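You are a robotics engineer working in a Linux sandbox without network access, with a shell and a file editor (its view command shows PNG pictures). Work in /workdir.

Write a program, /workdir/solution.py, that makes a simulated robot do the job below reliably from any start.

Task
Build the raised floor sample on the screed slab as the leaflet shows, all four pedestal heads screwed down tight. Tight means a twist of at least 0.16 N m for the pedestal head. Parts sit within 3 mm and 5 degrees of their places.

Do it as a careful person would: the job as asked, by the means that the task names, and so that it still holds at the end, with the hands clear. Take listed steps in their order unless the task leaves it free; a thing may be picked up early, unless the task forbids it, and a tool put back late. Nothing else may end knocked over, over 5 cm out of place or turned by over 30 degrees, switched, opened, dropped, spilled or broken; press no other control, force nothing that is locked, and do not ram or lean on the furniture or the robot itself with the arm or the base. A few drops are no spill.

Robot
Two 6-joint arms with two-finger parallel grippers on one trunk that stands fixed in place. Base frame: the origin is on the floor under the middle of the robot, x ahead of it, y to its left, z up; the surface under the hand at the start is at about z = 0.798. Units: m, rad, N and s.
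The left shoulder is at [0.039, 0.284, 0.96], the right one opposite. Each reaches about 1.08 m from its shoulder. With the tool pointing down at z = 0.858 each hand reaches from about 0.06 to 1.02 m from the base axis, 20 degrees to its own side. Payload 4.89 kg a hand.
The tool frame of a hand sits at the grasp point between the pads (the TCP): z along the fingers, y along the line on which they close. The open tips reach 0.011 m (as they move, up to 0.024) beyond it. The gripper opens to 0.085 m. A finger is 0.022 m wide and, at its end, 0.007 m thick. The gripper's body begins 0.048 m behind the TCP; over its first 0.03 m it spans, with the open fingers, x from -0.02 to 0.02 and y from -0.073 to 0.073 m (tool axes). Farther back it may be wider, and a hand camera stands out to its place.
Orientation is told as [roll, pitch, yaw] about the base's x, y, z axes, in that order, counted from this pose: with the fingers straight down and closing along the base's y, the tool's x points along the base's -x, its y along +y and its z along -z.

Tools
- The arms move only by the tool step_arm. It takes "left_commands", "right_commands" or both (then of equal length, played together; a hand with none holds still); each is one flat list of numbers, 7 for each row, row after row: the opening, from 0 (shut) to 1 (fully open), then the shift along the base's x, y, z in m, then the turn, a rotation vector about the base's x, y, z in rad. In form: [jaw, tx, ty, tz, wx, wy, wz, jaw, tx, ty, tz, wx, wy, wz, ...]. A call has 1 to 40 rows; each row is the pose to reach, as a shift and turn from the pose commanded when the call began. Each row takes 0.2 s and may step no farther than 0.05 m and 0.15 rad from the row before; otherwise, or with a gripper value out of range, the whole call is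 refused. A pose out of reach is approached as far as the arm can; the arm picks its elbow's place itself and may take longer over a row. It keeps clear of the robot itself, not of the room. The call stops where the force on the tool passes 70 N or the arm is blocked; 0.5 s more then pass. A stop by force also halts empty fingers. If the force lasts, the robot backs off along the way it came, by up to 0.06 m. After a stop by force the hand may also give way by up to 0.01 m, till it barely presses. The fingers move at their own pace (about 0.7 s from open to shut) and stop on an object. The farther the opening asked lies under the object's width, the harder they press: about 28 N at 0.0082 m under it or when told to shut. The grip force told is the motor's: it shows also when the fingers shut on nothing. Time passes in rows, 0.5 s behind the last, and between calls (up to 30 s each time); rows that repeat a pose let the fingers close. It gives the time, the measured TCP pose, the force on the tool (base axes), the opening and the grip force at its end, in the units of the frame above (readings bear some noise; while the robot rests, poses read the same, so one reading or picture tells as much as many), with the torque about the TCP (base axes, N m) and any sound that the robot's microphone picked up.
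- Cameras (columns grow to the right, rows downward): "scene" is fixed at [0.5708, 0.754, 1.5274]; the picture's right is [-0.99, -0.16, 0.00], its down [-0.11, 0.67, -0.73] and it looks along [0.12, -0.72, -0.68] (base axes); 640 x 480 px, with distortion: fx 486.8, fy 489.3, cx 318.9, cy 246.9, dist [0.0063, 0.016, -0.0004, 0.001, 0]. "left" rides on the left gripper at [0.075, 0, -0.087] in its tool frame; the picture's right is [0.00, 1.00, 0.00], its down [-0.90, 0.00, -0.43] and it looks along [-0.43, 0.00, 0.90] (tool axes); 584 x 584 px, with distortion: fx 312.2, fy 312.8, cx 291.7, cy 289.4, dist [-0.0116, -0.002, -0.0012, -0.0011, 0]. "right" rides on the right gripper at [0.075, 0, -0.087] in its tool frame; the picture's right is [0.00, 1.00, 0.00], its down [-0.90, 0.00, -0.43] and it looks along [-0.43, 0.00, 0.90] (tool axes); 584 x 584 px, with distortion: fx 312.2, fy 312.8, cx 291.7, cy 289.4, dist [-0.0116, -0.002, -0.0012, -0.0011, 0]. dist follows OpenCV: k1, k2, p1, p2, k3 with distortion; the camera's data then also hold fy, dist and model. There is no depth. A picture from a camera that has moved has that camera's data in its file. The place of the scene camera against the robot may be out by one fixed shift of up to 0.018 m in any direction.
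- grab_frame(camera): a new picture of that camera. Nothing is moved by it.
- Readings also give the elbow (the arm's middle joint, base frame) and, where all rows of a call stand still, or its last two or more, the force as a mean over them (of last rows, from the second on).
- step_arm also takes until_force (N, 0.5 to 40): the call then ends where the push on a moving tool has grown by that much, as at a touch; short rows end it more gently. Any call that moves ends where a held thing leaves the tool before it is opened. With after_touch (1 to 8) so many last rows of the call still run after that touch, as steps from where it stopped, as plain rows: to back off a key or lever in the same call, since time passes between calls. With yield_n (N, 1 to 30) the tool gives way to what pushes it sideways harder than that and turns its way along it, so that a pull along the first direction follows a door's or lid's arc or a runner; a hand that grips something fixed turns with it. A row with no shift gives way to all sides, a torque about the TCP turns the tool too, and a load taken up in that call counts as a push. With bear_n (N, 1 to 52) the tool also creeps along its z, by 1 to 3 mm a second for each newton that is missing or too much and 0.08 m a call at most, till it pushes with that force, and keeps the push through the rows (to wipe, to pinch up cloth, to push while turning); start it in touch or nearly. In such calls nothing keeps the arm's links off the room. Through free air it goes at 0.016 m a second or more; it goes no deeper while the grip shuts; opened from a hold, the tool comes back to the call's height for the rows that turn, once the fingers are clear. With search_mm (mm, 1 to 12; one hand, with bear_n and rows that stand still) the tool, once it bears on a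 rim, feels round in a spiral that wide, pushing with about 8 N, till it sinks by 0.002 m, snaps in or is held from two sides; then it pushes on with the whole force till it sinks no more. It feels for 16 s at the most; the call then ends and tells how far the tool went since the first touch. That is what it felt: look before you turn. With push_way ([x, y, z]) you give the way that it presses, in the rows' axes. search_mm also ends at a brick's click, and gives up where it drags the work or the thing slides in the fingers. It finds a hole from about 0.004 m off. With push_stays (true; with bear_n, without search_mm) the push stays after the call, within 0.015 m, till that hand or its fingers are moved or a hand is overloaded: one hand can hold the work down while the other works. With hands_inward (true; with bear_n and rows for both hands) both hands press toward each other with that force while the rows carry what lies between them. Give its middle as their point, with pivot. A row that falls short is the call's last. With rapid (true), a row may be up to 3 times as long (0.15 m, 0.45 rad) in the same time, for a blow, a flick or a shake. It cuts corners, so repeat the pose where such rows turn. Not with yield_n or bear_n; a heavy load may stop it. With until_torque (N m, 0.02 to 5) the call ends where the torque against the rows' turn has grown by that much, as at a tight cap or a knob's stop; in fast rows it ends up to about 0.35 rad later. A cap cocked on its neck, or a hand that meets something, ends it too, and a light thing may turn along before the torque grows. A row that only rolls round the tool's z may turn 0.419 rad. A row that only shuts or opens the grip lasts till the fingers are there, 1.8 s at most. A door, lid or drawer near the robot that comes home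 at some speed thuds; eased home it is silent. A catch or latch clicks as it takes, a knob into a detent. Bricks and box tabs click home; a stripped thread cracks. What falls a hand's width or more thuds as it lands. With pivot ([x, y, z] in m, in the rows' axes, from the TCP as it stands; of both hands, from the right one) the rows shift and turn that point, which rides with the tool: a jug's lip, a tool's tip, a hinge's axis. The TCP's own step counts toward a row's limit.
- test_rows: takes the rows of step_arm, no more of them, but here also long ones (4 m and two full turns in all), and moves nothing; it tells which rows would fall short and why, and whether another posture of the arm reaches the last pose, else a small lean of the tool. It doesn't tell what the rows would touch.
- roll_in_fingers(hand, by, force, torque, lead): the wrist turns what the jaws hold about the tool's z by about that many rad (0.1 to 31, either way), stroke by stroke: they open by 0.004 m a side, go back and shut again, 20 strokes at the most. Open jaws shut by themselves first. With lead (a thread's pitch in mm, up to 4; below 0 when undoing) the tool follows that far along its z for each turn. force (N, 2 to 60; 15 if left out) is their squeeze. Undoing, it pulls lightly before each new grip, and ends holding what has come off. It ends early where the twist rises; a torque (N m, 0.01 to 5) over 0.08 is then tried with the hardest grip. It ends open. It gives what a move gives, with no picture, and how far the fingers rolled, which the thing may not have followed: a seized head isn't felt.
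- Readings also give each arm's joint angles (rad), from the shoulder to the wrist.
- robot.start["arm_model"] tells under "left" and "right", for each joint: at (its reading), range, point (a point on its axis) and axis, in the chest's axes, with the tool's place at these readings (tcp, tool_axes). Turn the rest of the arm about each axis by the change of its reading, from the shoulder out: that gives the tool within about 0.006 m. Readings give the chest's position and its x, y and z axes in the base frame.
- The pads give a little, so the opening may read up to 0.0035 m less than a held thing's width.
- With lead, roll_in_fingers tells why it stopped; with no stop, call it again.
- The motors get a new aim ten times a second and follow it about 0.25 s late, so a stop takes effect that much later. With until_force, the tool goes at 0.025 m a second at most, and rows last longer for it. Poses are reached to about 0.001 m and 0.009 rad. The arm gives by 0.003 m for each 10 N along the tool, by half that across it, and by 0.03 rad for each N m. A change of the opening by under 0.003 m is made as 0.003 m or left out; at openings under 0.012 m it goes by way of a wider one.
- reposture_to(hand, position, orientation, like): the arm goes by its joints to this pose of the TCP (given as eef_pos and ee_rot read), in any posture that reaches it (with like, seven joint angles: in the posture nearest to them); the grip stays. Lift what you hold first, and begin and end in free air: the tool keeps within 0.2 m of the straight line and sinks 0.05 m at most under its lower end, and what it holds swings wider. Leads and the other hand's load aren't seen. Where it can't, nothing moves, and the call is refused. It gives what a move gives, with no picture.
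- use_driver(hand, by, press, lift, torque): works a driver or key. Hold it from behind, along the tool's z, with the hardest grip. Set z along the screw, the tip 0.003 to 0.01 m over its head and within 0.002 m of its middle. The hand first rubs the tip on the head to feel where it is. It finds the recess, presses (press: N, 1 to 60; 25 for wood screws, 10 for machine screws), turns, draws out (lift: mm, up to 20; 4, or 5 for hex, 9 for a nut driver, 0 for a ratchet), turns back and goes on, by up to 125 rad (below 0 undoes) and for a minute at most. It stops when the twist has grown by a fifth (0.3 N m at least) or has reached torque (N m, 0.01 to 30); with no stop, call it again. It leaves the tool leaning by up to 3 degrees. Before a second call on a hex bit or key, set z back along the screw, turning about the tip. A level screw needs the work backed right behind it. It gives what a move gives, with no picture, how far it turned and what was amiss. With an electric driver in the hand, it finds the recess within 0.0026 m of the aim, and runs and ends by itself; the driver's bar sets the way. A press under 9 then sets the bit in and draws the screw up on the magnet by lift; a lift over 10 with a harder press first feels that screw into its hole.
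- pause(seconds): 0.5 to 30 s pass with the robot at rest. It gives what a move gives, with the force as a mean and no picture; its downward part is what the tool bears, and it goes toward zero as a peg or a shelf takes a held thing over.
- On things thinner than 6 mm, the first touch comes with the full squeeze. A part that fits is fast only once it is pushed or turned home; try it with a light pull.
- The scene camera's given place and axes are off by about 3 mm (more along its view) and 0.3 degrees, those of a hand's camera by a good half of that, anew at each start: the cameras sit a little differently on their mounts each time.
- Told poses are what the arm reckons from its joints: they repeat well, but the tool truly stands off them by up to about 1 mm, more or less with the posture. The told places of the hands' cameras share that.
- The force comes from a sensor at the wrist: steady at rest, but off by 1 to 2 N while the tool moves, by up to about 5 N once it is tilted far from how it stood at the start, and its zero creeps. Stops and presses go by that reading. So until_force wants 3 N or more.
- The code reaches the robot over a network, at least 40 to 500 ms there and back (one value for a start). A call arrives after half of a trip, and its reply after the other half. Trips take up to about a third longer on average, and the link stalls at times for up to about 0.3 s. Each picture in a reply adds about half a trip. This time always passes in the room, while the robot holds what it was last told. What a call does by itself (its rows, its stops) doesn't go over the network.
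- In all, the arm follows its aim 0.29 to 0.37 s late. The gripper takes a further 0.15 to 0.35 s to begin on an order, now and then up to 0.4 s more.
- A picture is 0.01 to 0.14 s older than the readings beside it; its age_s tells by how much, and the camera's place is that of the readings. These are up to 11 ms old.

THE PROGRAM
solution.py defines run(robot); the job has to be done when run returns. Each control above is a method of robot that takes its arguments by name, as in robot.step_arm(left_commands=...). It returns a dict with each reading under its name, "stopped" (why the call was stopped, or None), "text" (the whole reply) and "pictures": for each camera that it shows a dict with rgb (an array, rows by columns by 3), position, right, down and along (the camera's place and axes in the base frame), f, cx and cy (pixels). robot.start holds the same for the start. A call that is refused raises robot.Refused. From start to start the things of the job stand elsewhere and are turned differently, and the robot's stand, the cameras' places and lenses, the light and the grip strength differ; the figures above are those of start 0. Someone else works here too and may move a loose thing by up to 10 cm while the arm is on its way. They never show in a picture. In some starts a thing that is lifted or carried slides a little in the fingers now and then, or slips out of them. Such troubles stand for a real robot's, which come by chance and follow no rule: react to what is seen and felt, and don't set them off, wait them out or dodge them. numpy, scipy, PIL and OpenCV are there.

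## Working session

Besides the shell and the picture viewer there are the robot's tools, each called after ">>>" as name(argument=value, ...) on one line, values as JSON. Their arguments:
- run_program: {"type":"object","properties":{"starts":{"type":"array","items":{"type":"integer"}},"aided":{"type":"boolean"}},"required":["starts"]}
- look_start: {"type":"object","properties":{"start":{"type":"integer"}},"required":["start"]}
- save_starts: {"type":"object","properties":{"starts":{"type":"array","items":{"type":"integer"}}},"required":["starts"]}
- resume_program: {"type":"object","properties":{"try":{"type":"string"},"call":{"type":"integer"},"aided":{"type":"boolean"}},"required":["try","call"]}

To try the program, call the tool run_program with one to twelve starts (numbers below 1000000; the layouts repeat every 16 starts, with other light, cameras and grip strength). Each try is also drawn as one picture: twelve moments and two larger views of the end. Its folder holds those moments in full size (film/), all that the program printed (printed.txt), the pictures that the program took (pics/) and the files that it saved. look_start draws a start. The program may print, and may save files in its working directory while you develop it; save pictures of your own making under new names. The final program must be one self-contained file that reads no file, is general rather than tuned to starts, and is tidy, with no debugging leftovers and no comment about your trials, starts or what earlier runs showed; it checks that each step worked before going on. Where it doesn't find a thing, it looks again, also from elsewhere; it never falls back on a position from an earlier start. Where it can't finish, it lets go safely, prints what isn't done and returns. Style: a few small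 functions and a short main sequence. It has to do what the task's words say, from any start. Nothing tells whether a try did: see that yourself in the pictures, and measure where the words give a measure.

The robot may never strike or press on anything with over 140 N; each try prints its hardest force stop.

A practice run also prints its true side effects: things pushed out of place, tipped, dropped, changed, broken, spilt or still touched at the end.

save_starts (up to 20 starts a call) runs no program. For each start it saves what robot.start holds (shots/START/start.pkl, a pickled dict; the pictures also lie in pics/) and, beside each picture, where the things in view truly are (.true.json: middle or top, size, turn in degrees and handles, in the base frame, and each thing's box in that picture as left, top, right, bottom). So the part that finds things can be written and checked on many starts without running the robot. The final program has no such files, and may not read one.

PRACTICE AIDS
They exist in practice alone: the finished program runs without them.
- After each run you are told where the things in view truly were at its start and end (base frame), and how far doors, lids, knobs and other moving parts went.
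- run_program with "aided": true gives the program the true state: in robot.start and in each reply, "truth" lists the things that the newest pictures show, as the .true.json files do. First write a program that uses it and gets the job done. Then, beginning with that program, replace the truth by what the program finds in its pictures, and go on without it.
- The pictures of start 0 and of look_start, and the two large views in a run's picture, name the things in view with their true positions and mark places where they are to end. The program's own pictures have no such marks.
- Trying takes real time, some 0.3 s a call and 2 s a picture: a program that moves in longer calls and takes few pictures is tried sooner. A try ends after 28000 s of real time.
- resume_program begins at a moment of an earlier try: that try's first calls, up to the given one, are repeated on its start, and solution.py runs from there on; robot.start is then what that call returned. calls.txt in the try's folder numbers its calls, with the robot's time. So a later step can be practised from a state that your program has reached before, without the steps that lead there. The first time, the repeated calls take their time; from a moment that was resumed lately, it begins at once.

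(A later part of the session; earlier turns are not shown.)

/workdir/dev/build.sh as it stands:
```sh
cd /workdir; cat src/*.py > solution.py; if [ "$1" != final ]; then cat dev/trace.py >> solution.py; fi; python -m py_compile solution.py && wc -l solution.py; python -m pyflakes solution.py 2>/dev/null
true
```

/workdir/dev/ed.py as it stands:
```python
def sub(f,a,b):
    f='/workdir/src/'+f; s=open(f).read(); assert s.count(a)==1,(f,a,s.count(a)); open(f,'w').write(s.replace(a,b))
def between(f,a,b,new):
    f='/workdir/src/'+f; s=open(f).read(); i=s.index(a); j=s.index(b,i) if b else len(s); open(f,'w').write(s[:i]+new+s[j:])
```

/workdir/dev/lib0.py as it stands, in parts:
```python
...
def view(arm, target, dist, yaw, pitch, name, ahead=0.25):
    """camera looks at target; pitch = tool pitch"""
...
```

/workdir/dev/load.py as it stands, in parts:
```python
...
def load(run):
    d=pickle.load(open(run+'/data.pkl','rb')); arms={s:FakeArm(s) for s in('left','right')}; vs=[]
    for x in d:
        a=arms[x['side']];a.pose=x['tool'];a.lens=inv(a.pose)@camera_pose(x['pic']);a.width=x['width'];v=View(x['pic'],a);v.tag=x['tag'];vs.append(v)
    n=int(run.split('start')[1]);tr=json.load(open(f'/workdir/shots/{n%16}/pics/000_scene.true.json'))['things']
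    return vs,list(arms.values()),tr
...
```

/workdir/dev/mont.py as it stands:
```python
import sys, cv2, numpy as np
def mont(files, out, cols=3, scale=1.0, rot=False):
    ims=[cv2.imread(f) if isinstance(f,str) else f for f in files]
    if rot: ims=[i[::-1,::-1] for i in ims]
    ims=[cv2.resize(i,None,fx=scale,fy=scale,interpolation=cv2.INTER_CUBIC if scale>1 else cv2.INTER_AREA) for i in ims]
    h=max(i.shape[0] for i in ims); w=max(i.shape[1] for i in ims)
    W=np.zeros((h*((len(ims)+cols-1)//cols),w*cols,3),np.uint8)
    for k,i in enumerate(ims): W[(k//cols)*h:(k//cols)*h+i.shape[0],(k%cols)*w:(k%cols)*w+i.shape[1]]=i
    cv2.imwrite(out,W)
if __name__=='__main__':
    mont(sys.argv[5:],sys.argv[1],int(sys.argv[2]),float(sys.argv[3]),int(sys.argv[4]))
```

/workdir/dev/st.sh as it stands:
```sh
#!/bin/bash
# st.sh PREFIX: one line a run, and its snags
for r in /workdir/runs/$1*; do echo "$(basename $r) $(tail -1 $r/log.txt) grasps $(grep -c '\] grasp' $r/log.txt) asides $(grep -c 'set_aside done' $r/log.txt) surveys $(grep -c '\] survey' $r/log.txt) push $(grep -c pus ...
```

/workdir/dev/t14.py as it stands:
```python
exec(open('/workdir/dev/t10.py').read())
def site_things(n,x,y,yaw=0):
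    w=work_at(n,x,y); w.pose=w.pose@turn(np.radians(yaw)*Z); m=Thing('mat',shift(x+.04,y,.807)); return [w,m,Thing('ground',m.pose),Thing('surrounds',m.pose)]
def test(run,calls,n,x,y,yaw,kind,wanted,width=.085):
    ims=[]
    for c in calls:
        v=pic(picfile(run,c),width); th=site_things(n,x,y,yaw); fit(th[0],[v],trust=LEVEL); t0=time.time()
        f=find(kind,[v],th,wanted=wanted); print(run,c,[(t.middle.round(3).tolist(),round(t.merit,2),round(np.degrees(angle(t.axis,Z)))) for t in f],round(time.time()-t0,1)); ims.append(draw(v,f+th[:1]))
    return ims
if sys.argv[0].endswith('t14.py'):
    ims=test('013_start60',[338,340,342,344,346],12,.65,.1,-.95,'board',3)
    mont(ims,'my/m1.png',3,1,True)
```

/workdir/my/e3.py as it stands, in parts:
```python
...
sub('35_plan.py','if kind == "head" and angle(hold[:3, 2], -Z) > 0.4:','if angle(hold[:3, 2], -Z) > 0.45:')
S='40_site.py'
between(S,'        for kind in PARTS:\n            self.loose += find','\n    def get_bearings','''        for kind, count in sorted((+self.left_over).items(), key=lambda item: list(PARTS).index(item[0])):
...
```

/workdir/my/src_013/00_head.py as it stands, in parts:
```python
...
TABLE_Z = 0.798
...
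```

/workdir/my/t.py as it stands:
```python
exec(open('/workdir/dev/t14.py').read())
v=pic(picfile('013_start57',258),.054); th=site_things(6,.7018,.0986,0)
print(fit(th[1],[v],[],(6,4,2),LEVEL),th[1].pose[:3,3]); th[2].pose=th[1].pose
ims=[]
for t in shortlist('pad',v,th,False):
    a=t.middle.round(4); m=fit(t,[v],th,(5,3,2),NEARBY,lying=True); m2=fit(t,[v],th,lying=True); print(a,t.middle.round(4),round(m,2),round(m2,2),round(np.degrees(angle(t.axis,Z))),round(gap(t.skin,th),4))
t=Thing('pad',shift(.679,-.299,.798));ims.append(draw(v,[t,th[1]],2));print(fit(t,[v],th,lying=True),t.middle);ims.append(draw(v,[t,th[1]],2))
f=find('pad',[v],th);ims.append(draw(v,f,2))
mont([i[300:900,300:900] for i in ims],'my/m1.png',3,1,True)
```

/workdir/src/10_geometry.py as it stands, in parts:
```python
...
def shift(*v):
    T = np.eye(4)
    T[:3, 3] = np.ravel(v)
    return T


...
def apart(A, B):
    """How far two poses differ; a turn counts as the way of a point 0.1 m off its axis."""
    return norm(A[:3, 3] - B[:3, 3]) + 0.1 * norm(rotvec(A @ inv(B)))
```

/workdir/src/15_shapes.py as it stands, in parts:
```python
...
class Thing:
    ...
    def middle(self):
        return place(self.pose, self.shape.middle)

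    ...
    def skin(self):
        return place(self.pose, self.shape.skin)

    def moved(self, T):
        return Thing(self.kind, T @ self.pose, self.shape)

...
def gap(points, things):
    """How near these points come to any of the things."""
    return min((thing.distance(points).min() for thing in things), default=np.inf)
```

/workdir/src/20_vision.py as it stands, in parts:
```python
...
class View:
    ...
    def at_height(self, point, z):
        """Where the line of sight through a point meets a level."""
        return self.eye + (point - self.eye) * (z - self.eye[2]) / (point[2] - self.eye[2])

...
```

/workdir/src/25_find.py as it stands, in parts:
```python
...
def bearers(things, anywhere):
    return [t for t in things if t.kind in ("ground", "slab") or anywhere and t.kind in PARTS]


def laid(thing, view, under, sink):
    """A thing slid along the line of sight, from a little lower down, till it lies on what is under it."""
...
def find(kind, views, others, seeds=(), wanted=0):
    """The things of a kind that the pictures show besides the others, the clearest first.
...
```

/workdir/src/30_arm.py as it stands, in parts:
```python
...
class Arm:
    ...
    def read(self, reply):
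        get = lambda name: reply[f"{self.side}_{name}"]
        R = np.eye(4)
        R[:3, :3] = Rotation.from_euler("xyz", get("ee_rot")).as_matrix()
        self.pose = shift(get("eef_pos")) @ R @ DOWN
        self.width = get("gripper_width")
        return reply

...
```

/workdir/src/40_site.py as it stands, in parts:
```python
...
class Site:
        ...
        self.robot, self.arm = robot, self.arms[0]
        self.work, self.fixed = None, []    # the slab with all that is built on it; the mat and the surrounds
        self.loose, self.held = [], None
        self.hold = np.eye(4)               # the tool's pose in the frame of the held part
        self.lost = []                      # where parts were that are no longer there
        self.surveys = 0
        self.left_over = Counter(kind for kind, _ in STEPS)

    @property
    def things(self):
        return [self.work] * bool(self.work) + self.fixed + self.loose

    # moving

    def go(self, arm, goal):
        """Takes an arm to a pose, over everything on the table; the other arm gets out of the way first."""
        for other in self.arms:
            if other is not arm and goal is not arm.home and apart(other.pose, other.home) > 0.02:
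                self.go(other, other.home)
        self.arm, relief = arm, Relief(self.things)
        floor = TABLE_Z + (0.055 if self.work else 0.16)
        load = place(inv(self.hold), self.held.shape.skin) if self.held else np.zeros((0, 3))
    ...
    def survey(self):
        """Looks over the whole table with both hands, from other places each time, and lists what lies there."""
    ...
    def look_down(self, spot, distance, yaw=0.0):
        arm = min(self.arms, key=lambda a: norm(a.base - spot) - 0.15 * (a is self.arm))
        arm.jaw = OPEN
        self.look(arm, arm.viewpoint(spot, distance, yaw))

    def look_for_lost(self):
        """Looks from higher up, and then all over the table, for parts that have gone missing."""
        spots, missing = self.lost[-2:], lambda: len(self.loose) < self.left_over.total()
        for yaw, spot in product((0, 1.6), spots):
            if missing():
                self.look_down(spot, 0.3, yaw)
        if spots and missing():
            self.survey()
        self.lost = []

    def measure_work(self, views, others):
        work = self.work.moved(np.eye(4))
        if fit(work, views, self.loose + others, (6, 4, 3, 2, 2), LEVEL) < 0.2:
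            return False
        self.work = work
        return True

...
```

View /workdir/my/m1.png

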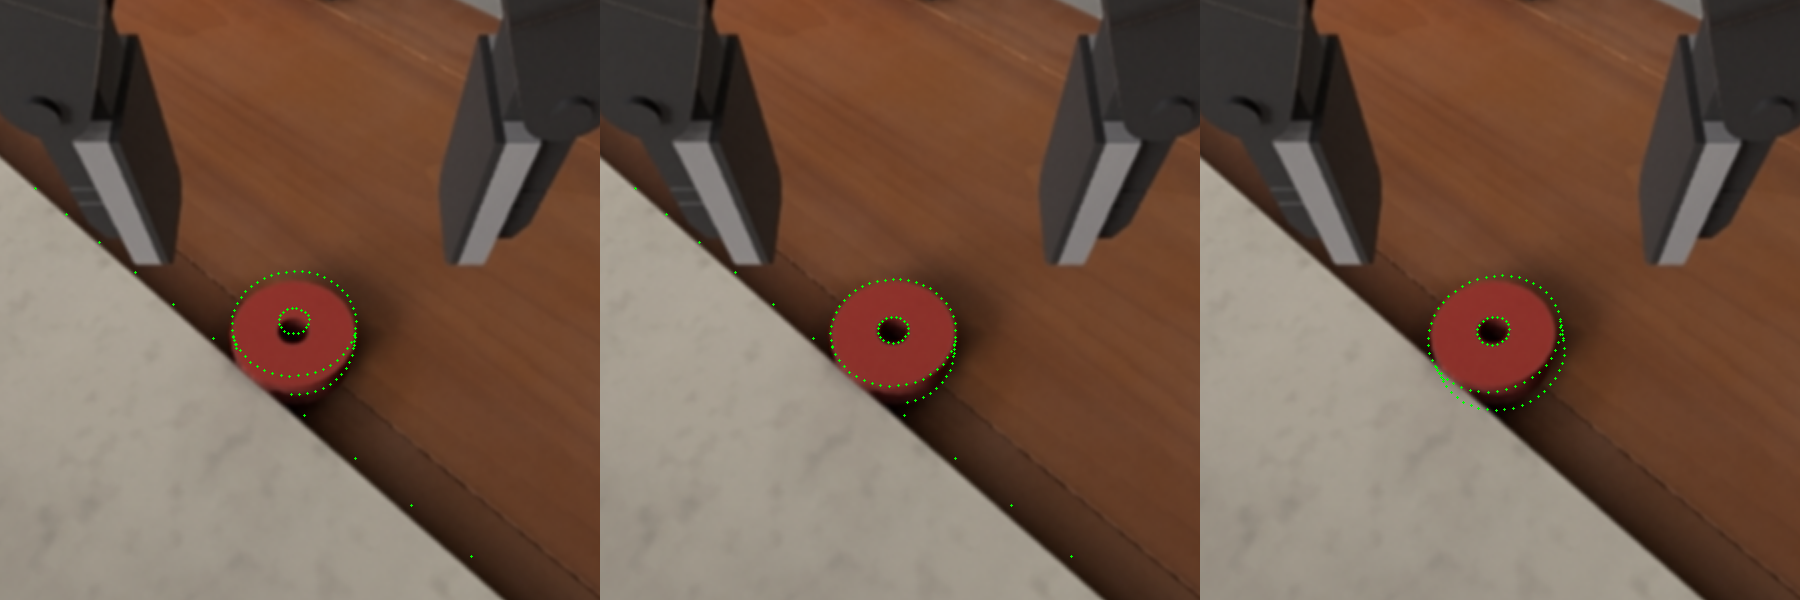

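```bash
cd /workdir; cat > my/e5.py <<'EOF'
exec(open('/workdir/dev/ed.py').read())
f='25_find.py'
between(f,'def laid(','def shortlist','''def laid(thing, view, under):
    """A thing slid along the line of sight till it lies on what is under it, or on the table beside that."""
    def sunk(thing, depth):
        return thing.moved(shift(view.at_height(thing.middle, thing.middle[2] - depth) - thing.middle))

    low = sunk(thing, thing.skin[:, 2].min() - TABLE_Z)
    for _ in range(3):
        depth = gap(thing.skin, under)
        thing = sunk(thing, depth) if abs(depth) < 0.025 else thing
    beside = under and 0.003 < apart(low.pose, thing.pose) < 0.025 and gap(low.skin, under) > -0.003
    return [thing, low] if beside else [thing]


''')
between(f,'        high, low = (laid','\n\ndef find(','''        yield from laid(thing, view, bearers(others, anywhere)) + [thing] * anywhere
''')
EOF
python my/e5.py; python my/t.py
```

```text
0.6341238477282024 [0.73649705 0.10172164 0.80700163]
[ 0.6732 -0.2924  0.813 ] [ 0.6739 -0.2918  0.812 ] 0.6 0.57 4 -0.0002
[ 0.6772 -0.2961  0.804 ] [ 0.6769 -0.2964  0.8039] 0.88 0.88 0 -0.0016
[ 0.6697 -0.2918  0.8177] [ 0.6709 -0.2923  0.8152] 0.55 0.57 9 -0.0005
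[ 0.6727 -0.2946  0.8109] [ 0.6738 -0.2961  0.8095] 0.58 0.58 18 -0.0016
[ 0.6695 -0.2889  0.8215] [ 0.668  -0.2863  0.8245] 0.11 0.19 92 -0.0004
[ 0.6715 -0.2908  0.8169] [ 0.6712 -0.2925  0.8166] 0.31 0.33 90 -0.0014
0.8810033373521575 [ 0.676963   -0.29658995  0.80392071]
```

```bash
cd /workdir; cat > my/e6.py <<'EOF'
exec(open('/workdir/dev/ed.py').read())
f='40_site.py'
between(f,'        spots, missing = self.lost[-2:]','    def measure_work','''        spots, self.lost = self.lost[-2:], []
        for (distance, yaw), spot in product(((0.3, 0), (0.3, 1.6), (0.38, -1.2)), spots):
            if self.missing:
                self.look_down(spot, distance, yaw)
        if spots and self.missing:
            self.survey()
        self.lost = []

''')
sub(f,'''    # moving
''','''    @property
    def missing(self):
        return self.left_over.total() - len(self.loose)

    # moving
''')
EOF
python my/e6.py; bash dev/build.sh; python -c "import solution"
```

```text
1492 solution.py
```

>>> run_program(starts=[64,66,67,68,69,70], aided=true)

```text
start 64: the program ran to its end; ended at 1227 s after 378 calls; force stops 0; side effects: none; picture: runs/014_start64/film.png
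truly, at the start (base frame, m): rubber pad middle [0.812, -0.313, 0.813], turned 10.0 degrees; rubber pad middle [0.741, -0.29, 0.813], turned -57.0 degrees; rubber pad middle [0.966, -0.219, 0.813], turned -73.0 degrees; rubber pad middle [0.924, -0.118, 0.813], turned 140.0 degrees; pegged batten middle [0.698, -0.109, 0.826], turned 86.0 degrees; pegged batten middle [0.752, -0.162, 0.826], turned -90.0 degrees; drilled floorboard middle [0.588, 0.306, 0.812], turned 102.0 degrees; drilled floorboard middle [0.749, 0.296, 0.814], turned -109.0 degrees; drilled floorboard middle [0.931, 0.069, 0.814], turned -85.0 degrees; drilled floorboard middle [0.844, 0.302, 0.814], turned -90.0 degrees; drilled floorboard middle [0.913, 0.302, 0.814], turned -91.0 degrees; pedestal head middle [0.618, -0.259, 0.829], turned 41.0 degrees; pedestal head middle [0.752, -0.222, 0.829], turned 168.0 degrees; pedestal head middle [0.824, -0.234, 0.829], turned 28.0 degrees; pedestal head middle [0.901, -0.307, 0.829], turned -20.0 degrees; screed slab middle [0.752, 0.05, 0.832], turned -90.0 degrees
truly, at the end (base frame, m): rubber pad middle [0.689, -0.025, 0.877], turned 15.0 degrees; rubber pad middle [0.813, -0.026, 0.877], turned -70.0 degrees; pegged batten middle [0.753, 0.124, 0.903], turned -90.0 degrees; pegged batten middle [0.751, -0.026, 0.903], turned -91.0 degrees; drilled floorboard middle [0.71, 0.05, 0.915], turned 89.0 degrees; drilled floorboard middle [0.836, 0.048, 0.915], turned -91.0 degrees; drilled floorboard middle [0.668, 0.049, 0.915], turned 89.0 degrees; drilled floorboard middle [0.752, 0.049, 0.915], turned -91.0 degrees; drilled floorboard middle [0.794, 0.049, 0.915], turned -91.0 degrees; pedestal head middle [0.688, -0.025, 0.872], turned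 -154.0 degrees; pedestal head middle [0.814, -0.026, 0.872], turned -69.0 degrees
The floor sample is built.

start 66: the program ran to its end; ended at 1226 s after 374 calls; force stops 0; side effects: none; picture: runs/014_start66/film.png
truly, at the start (base frame, m): rubber pad middle [0.633, -0.433, 0.812], turned -46.0 degrees; rubber pad middle [0.708, -0.415, 0.813], turned -73.0 degrees; rubber pad middle [0.942, -0.442, 0.809], turned -128.0 degrees; rubber pad middle [0.917, -0.199, 0.813], turned -93.0 degrees; pegged batten middle [0.752, -0.206, 0.826], turned -90.0 degrees; pegged batten middle [0.68, -0.257, 0.826], turned -94.0 degrees; drilled floorboard middle [0.623, 0.216, 0.814], turned 89.0 degrees; drilled floorboard middle [0.706, 0.202, 0.814], turned -90.0 degrees; drilled floorboard middle [0.775, 0.202, 0.814], turned -90.0 degrees; drilled floorboard middle [0.844, 0.202, 0.814], turned -90.0 degrees; drilled floorboard middle [0.913, 0.202, 0.814], turned -91.0 degrees; pedestal head middle [0.777, -0.401, 0.829], turned 93.0 degrees; pedestal head middle [0.619, -0.317, 0.829], turned -62.0 degrees; pedestal head middle [0.947, -0.367, 0.829], turned -53.0 degrees; pedestal head middle [0.863, -0.357, 0.829], turned -97.0 degrees; screed slab middle [0.752, -0.05, 0.832], turned -90.0 degrees
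truly, at the end (base frame, m): rubber pad middle [0.815, 0.024, 0.877], turned -51.0 degrees; rubber pad middle [0.689, -0.125, 0.877], turned -112.0 degrees; rubber pad middle [0.689, 0.026, 0.877], turned -99.0 degrees; pegged batten middle [0.753, 0.025, 0.903], turned -90.0 degrees; pegged batten middle [0.752, -0.125, 0.903], turned -90.0 degrees; drilled floorboard middle [0.837, -0.051, 0.915], turned 90.0 degrees; drilled floorboard middle [0.794, -0.051, 0.915], turned -90.0 degrees; drilled floorboard middle [0.71, -0.05, 0.915], turned -90.0 degrees; drilled floorboard middle [0.753, -0.05, 0.915], turned -90.0 degrees; drilled floorboard middle [0.669, -0.05, 0.915], turned -90.0 degrees; pedestal head middle [0.689, 0.025, 0.872], turned -67.0 degrees; pedestal head middle [0.815, 0.025, 0.872], turned -45.0 degrees; pedestal head middle [0.689, -0.125, 0.872], turned -135.0 degrees
The floor sample is built.

start 67: the program ran to its end; ended at 1154 s after 364 calls; force stops 0; side effects: none; picture: runs/014_start67/film.png
truly, at the start (base frame, m): rubber pad middle [0.495, -0.045, 0.811], turned -41.0 degrees; rubber pad middle [0.576, -0.209, 0.813], turned -63.0 degrees; rubber pad middle [0.64, -0.12, 0.813], turned -176.0 degrees; rubber pad middle [0.841, 0.081, 0.813], turned 70.0 degrees; pegged batten middle [0.652, -0.006, 0.826], turned -90.0 degrees; pegged batten middle [0.652, -0.062, 0.826], turned -90.0 degrees; drilled floorboard middle [0.537, 0.402, 0.814], turned -90.0 degrees; drilled floorboard middle [0.606, 0.402, 0.814], turned -90.0 degrees; drilled floorboard middle [0.675, 0.402, 0.814], turned -90.0 degrees; drilled floorboard middle [0.744, 0.402, 0.814], turned -90.0 degrees; drilled floorboard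 middle [0.813, 0.402, 0.814], turned -91.0 degrees; pedestal head middle [0.858, -0.18, 0.829], turned 150.0 degrees; pedestal head middle [0.42, -0.192, 0.82], turned -164.0 degrees; pedestal head middle [0.702, -0.126, 0.834], turned -90.0 degrees; pedestal head middle [0.841, -0.091, 0.829], turned 173.0 degrees; screed slab middle [0.652, 0.15, 0.832], turned -90.0 degrees
truly, at the end (base frame, m): rubber pad middle [0.588, 0.075, 0.877], turned -58.0 degrees; rubber pad middle [0.714, 0.224, 0.877], turned -60.0 degrees; rubber pad middle [0.589, 0.225, 0.877], turned 74.0 degrees; pegged batten middle [0.652, 0.074, 0.903], turned -90.0 degrees; pegged batten middle [0.652, 0.225, 0.903], turned -90.0 degrees; drilled floorboard middle [0.736, 0.15, 0.915], turned -90.0 degrees; drilled floorboard middle [0.652, 0.15, 0.915], turned -90.0 degrees; drilled floorboard middle [0.694, 0.15, 0.915], turned -90.0 degrees; drilled floorboard middle [0.61, 0.15, 0.915], turned -90.0 degrees; drilled floorboard middle [0.568, 0.15, 0.915], turned -90.0 degrees; pedestal head middle [0.714, 0.224, 0.872], turned 104.0 degrees; pedestal head middle [0.589, 0.225, 0.872], turned 153.0 degrees; pedestal head middle [0.588, 0.075, 0.872], turned -120.0 degrees
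The floor sample is built.

start 68: the program ran to its end; ended at 1135 s after 375 calls; force stops 0; side effects: none; picture: runs/014_start68/film.png
truly, at the start (base frame, m): rubber pad middle [0.744, -0.351, 0.804], turned -86.0 degrees; rubber pad middle [0.848, -0.298, 0.813], turned 36.0 degrees; rubber pad middle [0.535, -0.348, 0.809], turned -25.0 degrees; rubber pad middle [0.78, -0.274, 0.813], turned -8.0 degrees; pegged batten middle [0.841, 0.021, 0.826], turned 171.0 degrees; pegged batten middle [0.652, -0.162, 0.826], turned -90.0 degrees; drilled floorboard middle [0.488, 0.0, 0.812], turned -77.0 degrees; drilled floorboard middle [0.606, 0.302, 0.814], turned -90.0 degrees; drilled floorboard middle [0.675, 0.302, 0.814], turned -90.0 degrees; drilled floorboard middle [0.744, 0.302, 0.814], turned -90.0 degrees; drilled floorboard middle [0.853, 0.391, 0.814], turned -122.0 degrees; pedestal head middle [0.501, -0.196, 0.829], turned 3.0 degrees; pedestal head middle [0.807, -0.183, 0.829], turned -58.0 degrees; pedestal head middle [0.702, -0.226, 0.834], turned -90.0 degrees; pedestal head middle [0.643, -0.317, 0.829], turned 140.0 degrees; screed slab middle [0.652, 0.05, 0.832], turned -90.0 degrees
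truly, at the end (base frame, m): rubber pad middle [0.589, -0.026, 0.877], turned -94.0 degrees; rubber pad middle [0.714, -0.025, 0.877], turned 51.0 degrees; rubber pad middle [0.588, 0.125, 0.877], turned -38.0 degrees; pegged batten middle [0.653, -0.025, 0.902], turned 90.0 degrees; pegged batten middle [0.652, 0.125, 0.903], turned -90.0 degrees; drilled floorboard middle [0.568, 0.05, 0.915], turned -90.0 degrees; drilled floorboard middle [0.694, 0.051, 0.915], turned -90.0 degrees; drilled floorboard middle [0.652, 0.051, 0.915], turned -90.0 degrees; drilled floorboard middle [0.611, 0.051, 0.915], turned -90.0 degrees; drilled floorboard middle [0.736, 0.051, 0.915], turned -90.0 degrees; pedestal head middle [0.588, 0.125, 0.872], turned 98.0 degrees; pedestal head middle [0.589, -0.025, 0.872], turned 68.0 degrees; pedestal head middle [0.715, -0.025, 0.872], turned -126.0 degrees
Snag: the pad has slipped out
The floor sample is built.

start 69: the program ran to its end; ended at 1141 s after 396 calls; force stops 0; side effects: none; picture: runs/014_start69/film.png
truly, at the start (base frame, m): rubber pad middle [0.502, -0.349, 0.804], turned 176.0 degrees; rubber pad middle [0.719, -0.244, 0.813], turned 78.0 degrees; rubber pad middle [0.66, -0.323, 0.813], turned 6.0 degrees; rubber pad middle [0.774, 0.0, 0.813], turned -76.0 degrees; pegged batten middle [0.602, -0.106, 0.826], turned -90.0 degrees; pegged batten middle [0.602, -0.162, 0.826], turned -90.0 degrees; drilled floorboard middle [0.487, 0.302, 0.814], turned -90.0 degrees; drilled floorboard middle [0.557, 0.385, 0.814], turned -90.0 degrees; drilled floorboard middle [0.629, 0.353, 0.814], turned 83.0 degrees; drilled floorboard middle [0.694, 0.302, 0.814], turned -90.0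 degrees; drilled floorboard middle [0.796, 0.364, 0.814], turned -100.0 degrees; pedestal head middle [0.452, 0.02, 0.829], turned -13.0 degrees; pedestal head middle [0.826, -0.237, 0.829], turned 68.0 degrees; pedestal head middle [0.764, -0.125, 0.829], turned -79.0 degrees; pedestal head middle [0.747, -0.343, 0.82], turned -70.0 degrees; screed slab middle [0.602, 0.05, 0.832], turned -90.0 degrees
truly, at the end (base frame, m): rubber pad middle [0.539, 0.125, 0.877], turned 75.0 degrees; pegged batten middle [0.602, 0.125, 0.903], turned -90.0 degrees; pegged batten middle [0.603, -0.025, 0.903], turned -90.0 degrees; drilled floorboard middle [0.603, 0.05, 0.915], turned -90.0 degrees; drilled floorboard middle [0.644, 0.049, 0.915], turned -90.0 degrees; drilled floorboard middle [0.519, 0.05, 0.915], turned 90.0 degrees; drilled floorboard middle [0.56, 0.05, 0.915], turned -90.0 degrees; drilled floorboard middle [0.687, 0.049, 0.915], turned -90.0 degrees; pedestal head middle [0.539, 0.125, 0.872], turned -102.0 degrees
Snag: the board has slipped out
The floor sample is built.

start 70: the program ran to its end; ended at 1166 s after 398 calls; force stops 0; side effects: none; picture: runs/014_start70/film.png
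truly, at the start (base frame, m): rubber pad middle [0.9, -0.386, 0.811], turned 178.0 degrees; rubber pad middle [0.872, -0.33, 0.813], turned 95.0 degrees; rubber pad middle [0.95, -0.128, 0.813], turned 61.0 degrees; rubber pad middle [0.926, -0.043, 0.813], turned -107.0 degrees; pegged batten middle [0.628, -0.336, 0.826], turned 92.0 degrees; pegged batten middle [0.752, -0.212, 0.826], turned -90.0 degrees; drilled floorboard middle [0.617, 0.281, 0.814], turned 72.0 degrees; drilled floorboard middle [0.706, 0.252, 0.814], turned -90.0 degrees; drilled floorboard middle [0.775, 0.252, 0.814], turned -90.0 degrees; drilled floorboard middle [0.844, 0.252, 0.814], turned -90.0 degrees; drilled floorboard middle [0.917, 0.119, 0.814], turned 85.0 degrees; pedestal head middle [0.973, -0.368, 0.829], turned -153.0 degrees; pedestal head middle [0.525, -0.14, 0.816], turned 96.0 degrees; pedestal head middle [0.49, -0.177, 0.82], turned -35.0 degrees; pedestal head middle [0.917, -0.271, 0.829], turned 47.0 degrees; screed slab middle [0.752, 0.0, 0.832], turned -90.0 degrees
truly, at the end (base frame, m): rubber pad middle [0.815, -0.076, 0.877], turned 164.0 degrees; rubber pad middle [0.814, 0.074, 0.877], turned 100.0 degrees; rubber pad middle [0.688, 0.076, 0.877], turned 67.0 degrees; rubber pad middle [0.688, -0.076, 0.877], turned -114.0 degrees; pegged batten middle [0.751, 0.075, 0.903], turned 90.0 degrees; pegged batten middle [0.752, -0.075, 0.903], turned -90.0 degrees; drilled floorboard middle [0.835, 0.001, 0.915], turned 91.0 degrees; drilled floorboard middle [0.794, 0.001, 0.915], turned -90.0 degrees; drilled floorboard middle [0.71, 0.0, 0.915], turned -90.0 degrees; drilled floorboard middle [0.752, 0.0, 0.915], turned -90.0 degrees; drilled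 floorboard middle [0.668, 0.0, 0.915], turned 90.0 degrees; pedestal head middle [0.815, -0.075, 0.872], turned 147.0 degrees; pedestal head middle [0.689, -0.075, 0.872], turned -120.0 degrees; pedestal head middle [0.688, 0.075, 0.872], turned -18.0 degrees; pedestal head middle [0.814, 0.075, 0.872], turned 34.0 degrees
The floor sample is built.
```

```bash
cd /workdir; bash dev/st.sh 014; cp -r src my/src_014
```

```text
014_start64 [378 t1227] END cpu 96 grasps 22 asides 3 surveys 1 push 0 pin 0 notheld 3 
014_start66 [374 t1226] END cpu 85 grasps 23 asides 4 surveys 1 push 0 pin 0 notheld 4 
014_start67 [364 t1154] END cpu 78 grasps 23 asides 4 surveys 1 push 0 pin 0 notheld 4 
014_start68 [375 t1134] END cpu 90 grasps 23 asides 3 surveys 1 push 0 pin 0 notheld 3 
     [197 t770] SNAG in go the pad has slipped out
014_start69 [396 t1141] END cpu 101 grasps 24 asides 4 surveys 1 push 0 pin 1 notheld 4 
     [358 t1072] SNAG in go the board has slipped out
014_start70 [398 t1166] END cpu 90 grasps 25 asides 6 surveys 1 push 0 pin 0 notheld 6 
```

View /workdir/runs/014_start69/film.png

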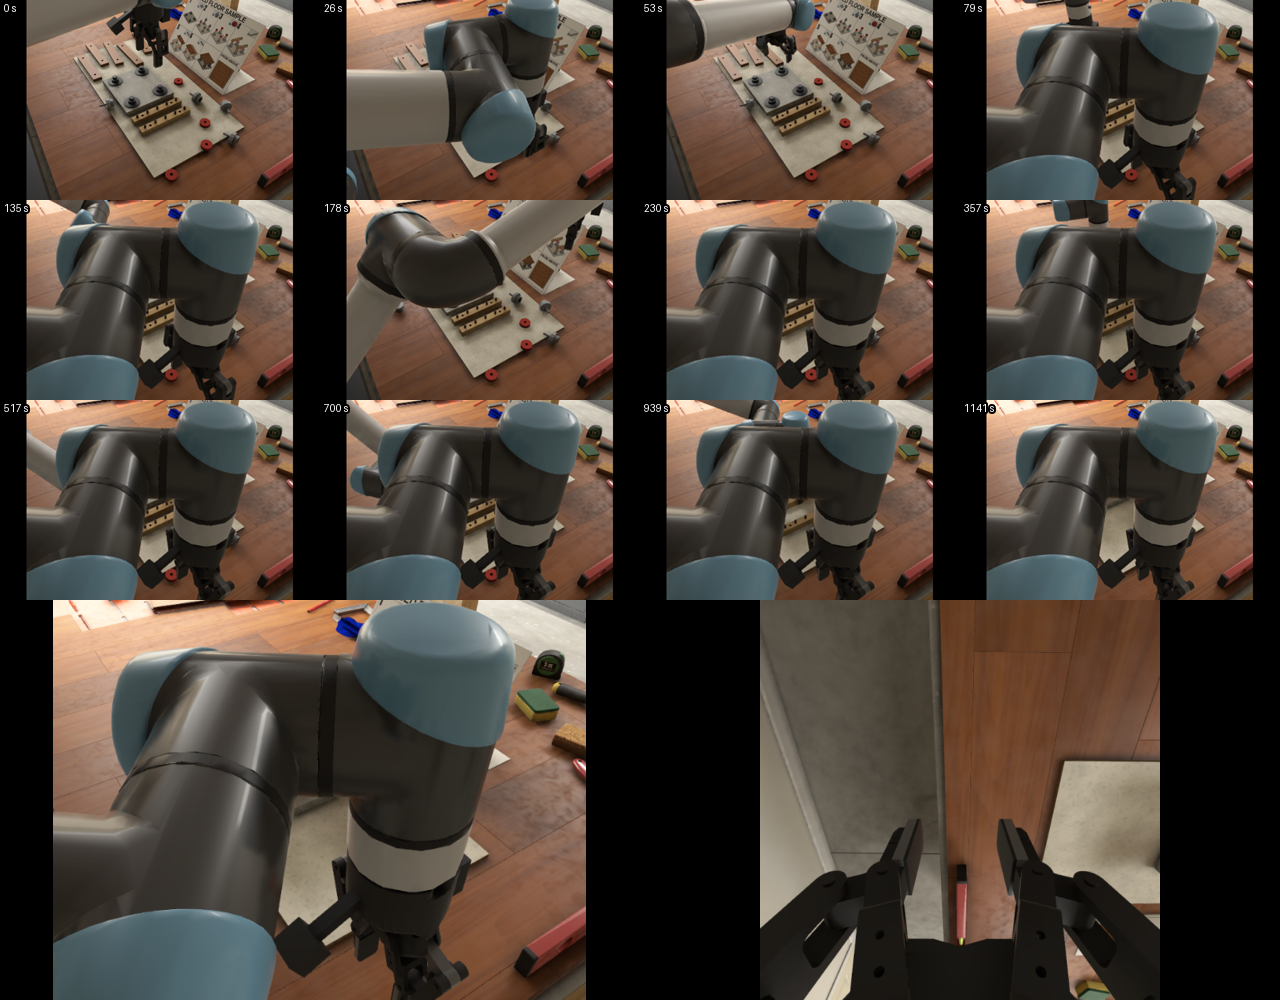

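```bash
cd /workdir; ls my | head -80; python - <<'EOF'
import pickle,glob
for f in sorted(glob.glob('/workdir/shots/*/start.pkl'),key=lambda f:int(f.split('/')[-2])):
    s=pickle.load(open(f,'rb')); print(f.split('/')[-2],s['left_eef_pos'],s['right_eef_pos'],s['left_ee_rot'],[round(x,2) for x in s['pictures']['scene']['position']])
EOF
```

```text
a.png
b.png
e1.py
e2.py
e3.py
e4.py
e5.py
e6.py
m1.png
o
o1
o2
scenes0.png
scenes1.png
src_013
src_014
t.py
v.py
world0.pkl
world1.pkl
world10.pkl
world11.pkl
world12.pkl
world13.pkl
world14.pkl
world15.pkl
world2.pkl
world3.pkl
world4.pkl
world5.pkl
world6.pkl
world7.pkl
world8.pkl
world9.pkl
0 [0.5176, 0.2146, 1.1372] [0.5533, -0.2206, 1.0625] [0.0, 0.0, 0.0] [np.float64(0.57), np.float64(0.75), np.float64(1.53)]
1 [0.5261, 0.1935, 1.0856] [0.5446, -0.2619, 1.1613] [0.0, 0.002, 0.002] [np.float64(0.3), np.float64(1.38), np.float64(1.93)]
2 [0.5348, 0.1674, 1.1311] [0.5363, -0.384, 1.0966] [0.0, 0.002, 0.0] [np.float64(0.64), np.float64(0.51), np.float64(1.71)]
3 [0.4748, 0.4082, 1.1021] [0.4711, -0.0553, 1.1293] [0.0, 0.0, 0.0] [np.float64(0.42), np.float64(-0.56), np.float64(1.57)]
4 [0.5472, 0.1198, 1.0572] [0.5507, -0.3745, 1.1432] [0.0, 0.002, -0.002] [np.float64(0.17), np.float64(-1.0), np.float64(2.25)]
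5 [0.529, 0.1859, 1.1047] [0.6079, -0.2605, 1.0962] [-0.002, -0.002, 0.0] [np.float64(0.14), np.float64(-0.35), np.float64(1.74)]
6 [0.5307, 0.1801, 1.1209] [0.5985, -0.2892, 1.1216] [0.0, 0.0, 0.0] [np.float64(0.48), np.float64(0.72), np.float64(1.57)]
7 [0.5502, 0.1044, 1.1053] [0.5957, -0.3941, 1.1284] [-0.002, 0.0, 0.0] [np.float64(0.41), np.float64(0.98), np.float64(1.62)]
8 [0.501, 0.3646, 1.0771] [0.4707, -0.0577, 1.1218] [0.0, 0.0, 0.0] [np.float64(0.25), np.float64(-0.71), np.float64(1.47)]
9 [0.5168, 0.217, 1.1457] [0.5312, -0.1798, 1.1581] [0.0, 0.0, 0.0] [np.float64(0.35), np.float64(1.04), np.float64(1.73)]
10 [0.541, 0.1469, 1.1157] [0.5472, -0.3195, 1.0655] [0.0, 0.0, 0.0] [np.float64(0.07), np.float64(1.22), np.float64(1.98)]
11 [0.569, 0.2673, 1.0733] [0.6329, -0.3592, 1.0993] [0.0, 0.0, 0.0] [np.float64(0.55), np.float64(0.61), np.float64(1.68)]
12 [0.6087, 0.3356, 1.0568] [0.5312, -0.1788, 1.1153] [0.0, 0.0, 0.0] [np.float64(0.13), np.float64(-0.89), np.float64(2.33)]
13 [0.5333, 0.1717, 1.1413] [0.6132, -0.2818, 1.0834] [0.002, -0.002, -0.002] [np.float64(0.24), np.float64(1.3), np.float64(1.96)]
14 [0.5795, 0.2822, 1.0562] [0.579, -0.2344, 1.1057] [0.0, 0.0, 0.002] [np.float64(-0.09), np.float64(-0.95), np.float64(2.16)]
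15 [0.5281, 0.1877, 1.159] [0.5063, -0.2406, 1.1446] [0.0, 0.0, 0.0] [np.float64(0.46), np.float64(0.78), np.float64(1.47)]
```

```bash
cd /workdir; cat > my/t.py <<'EOF'
exec(open('/workdir/dev/load.py').read())
# rectify the leaflet from the survey pictures that show most of it
fs=sorted(glob.glob('/workdir/runs/014_start69/pics/*t.png'),key=lambda f:int(f.split('/')[-1].split('_')[0]))
print(len(fs))
ims=[cv2.imread(f) for f in fs[2:24]]
mont(ims,'my/m1.png',6,.5,True)
EOF
python my/t.py
```

```text
135
```

View /workdir/my/m1.png

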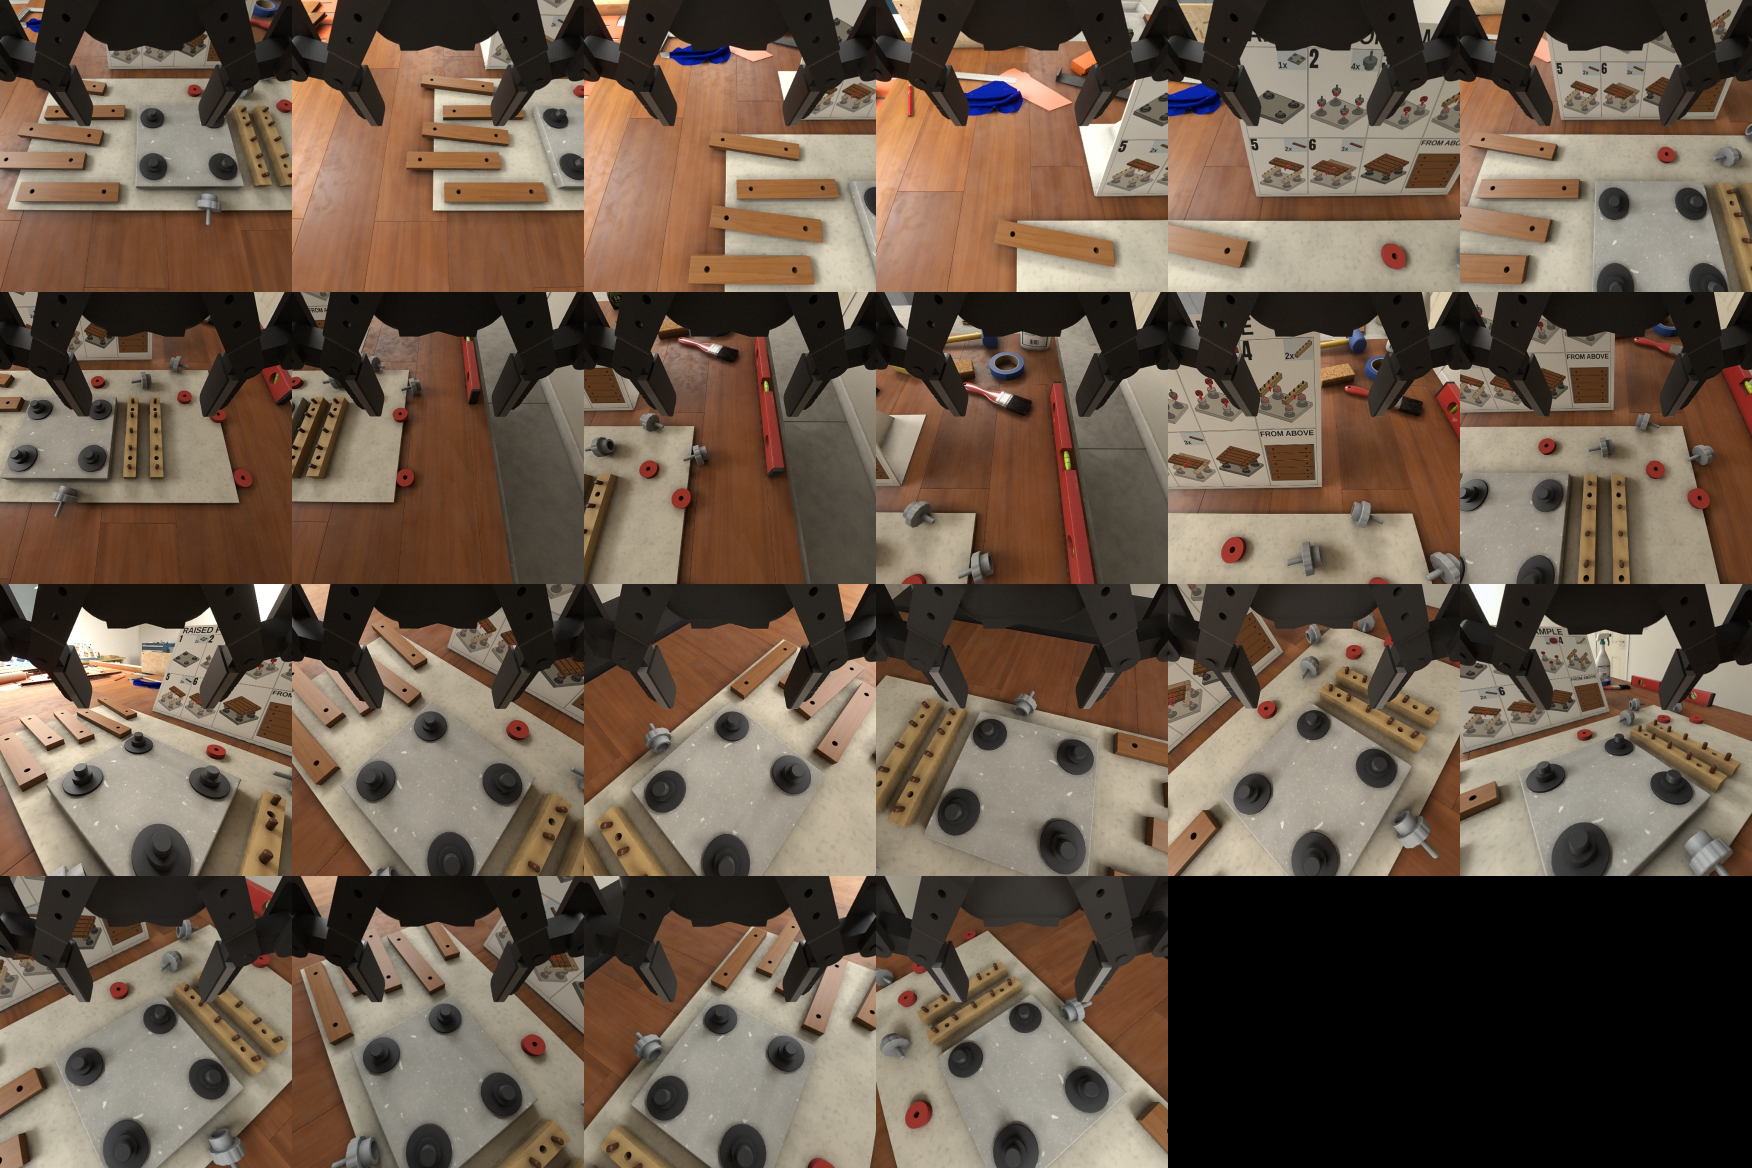

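```bash
cd /workdir; cat > my/t.py <<'EOF'
exec(open('/workdir/dev/load.py').read())
fs=sorted(glob.glob('/workdir/runs/014_start69/pics/*t.png'),key=lambda f:int(f.split('/')[-1].split('_')[0]))
a=cv2.imread(fs[6])[80:400,130:584]; b=cv2.imread(fs[12])[80:400,0:454]
cv2.imwrite('my/m1.png',np.vstack([cv2.resize(x,None,fx=3,fy=2.2,interpolation=cv2.INTER_CUBIC) for x in (a,b)]))
EOF
python my/t.py
```

```text
(no output)
```

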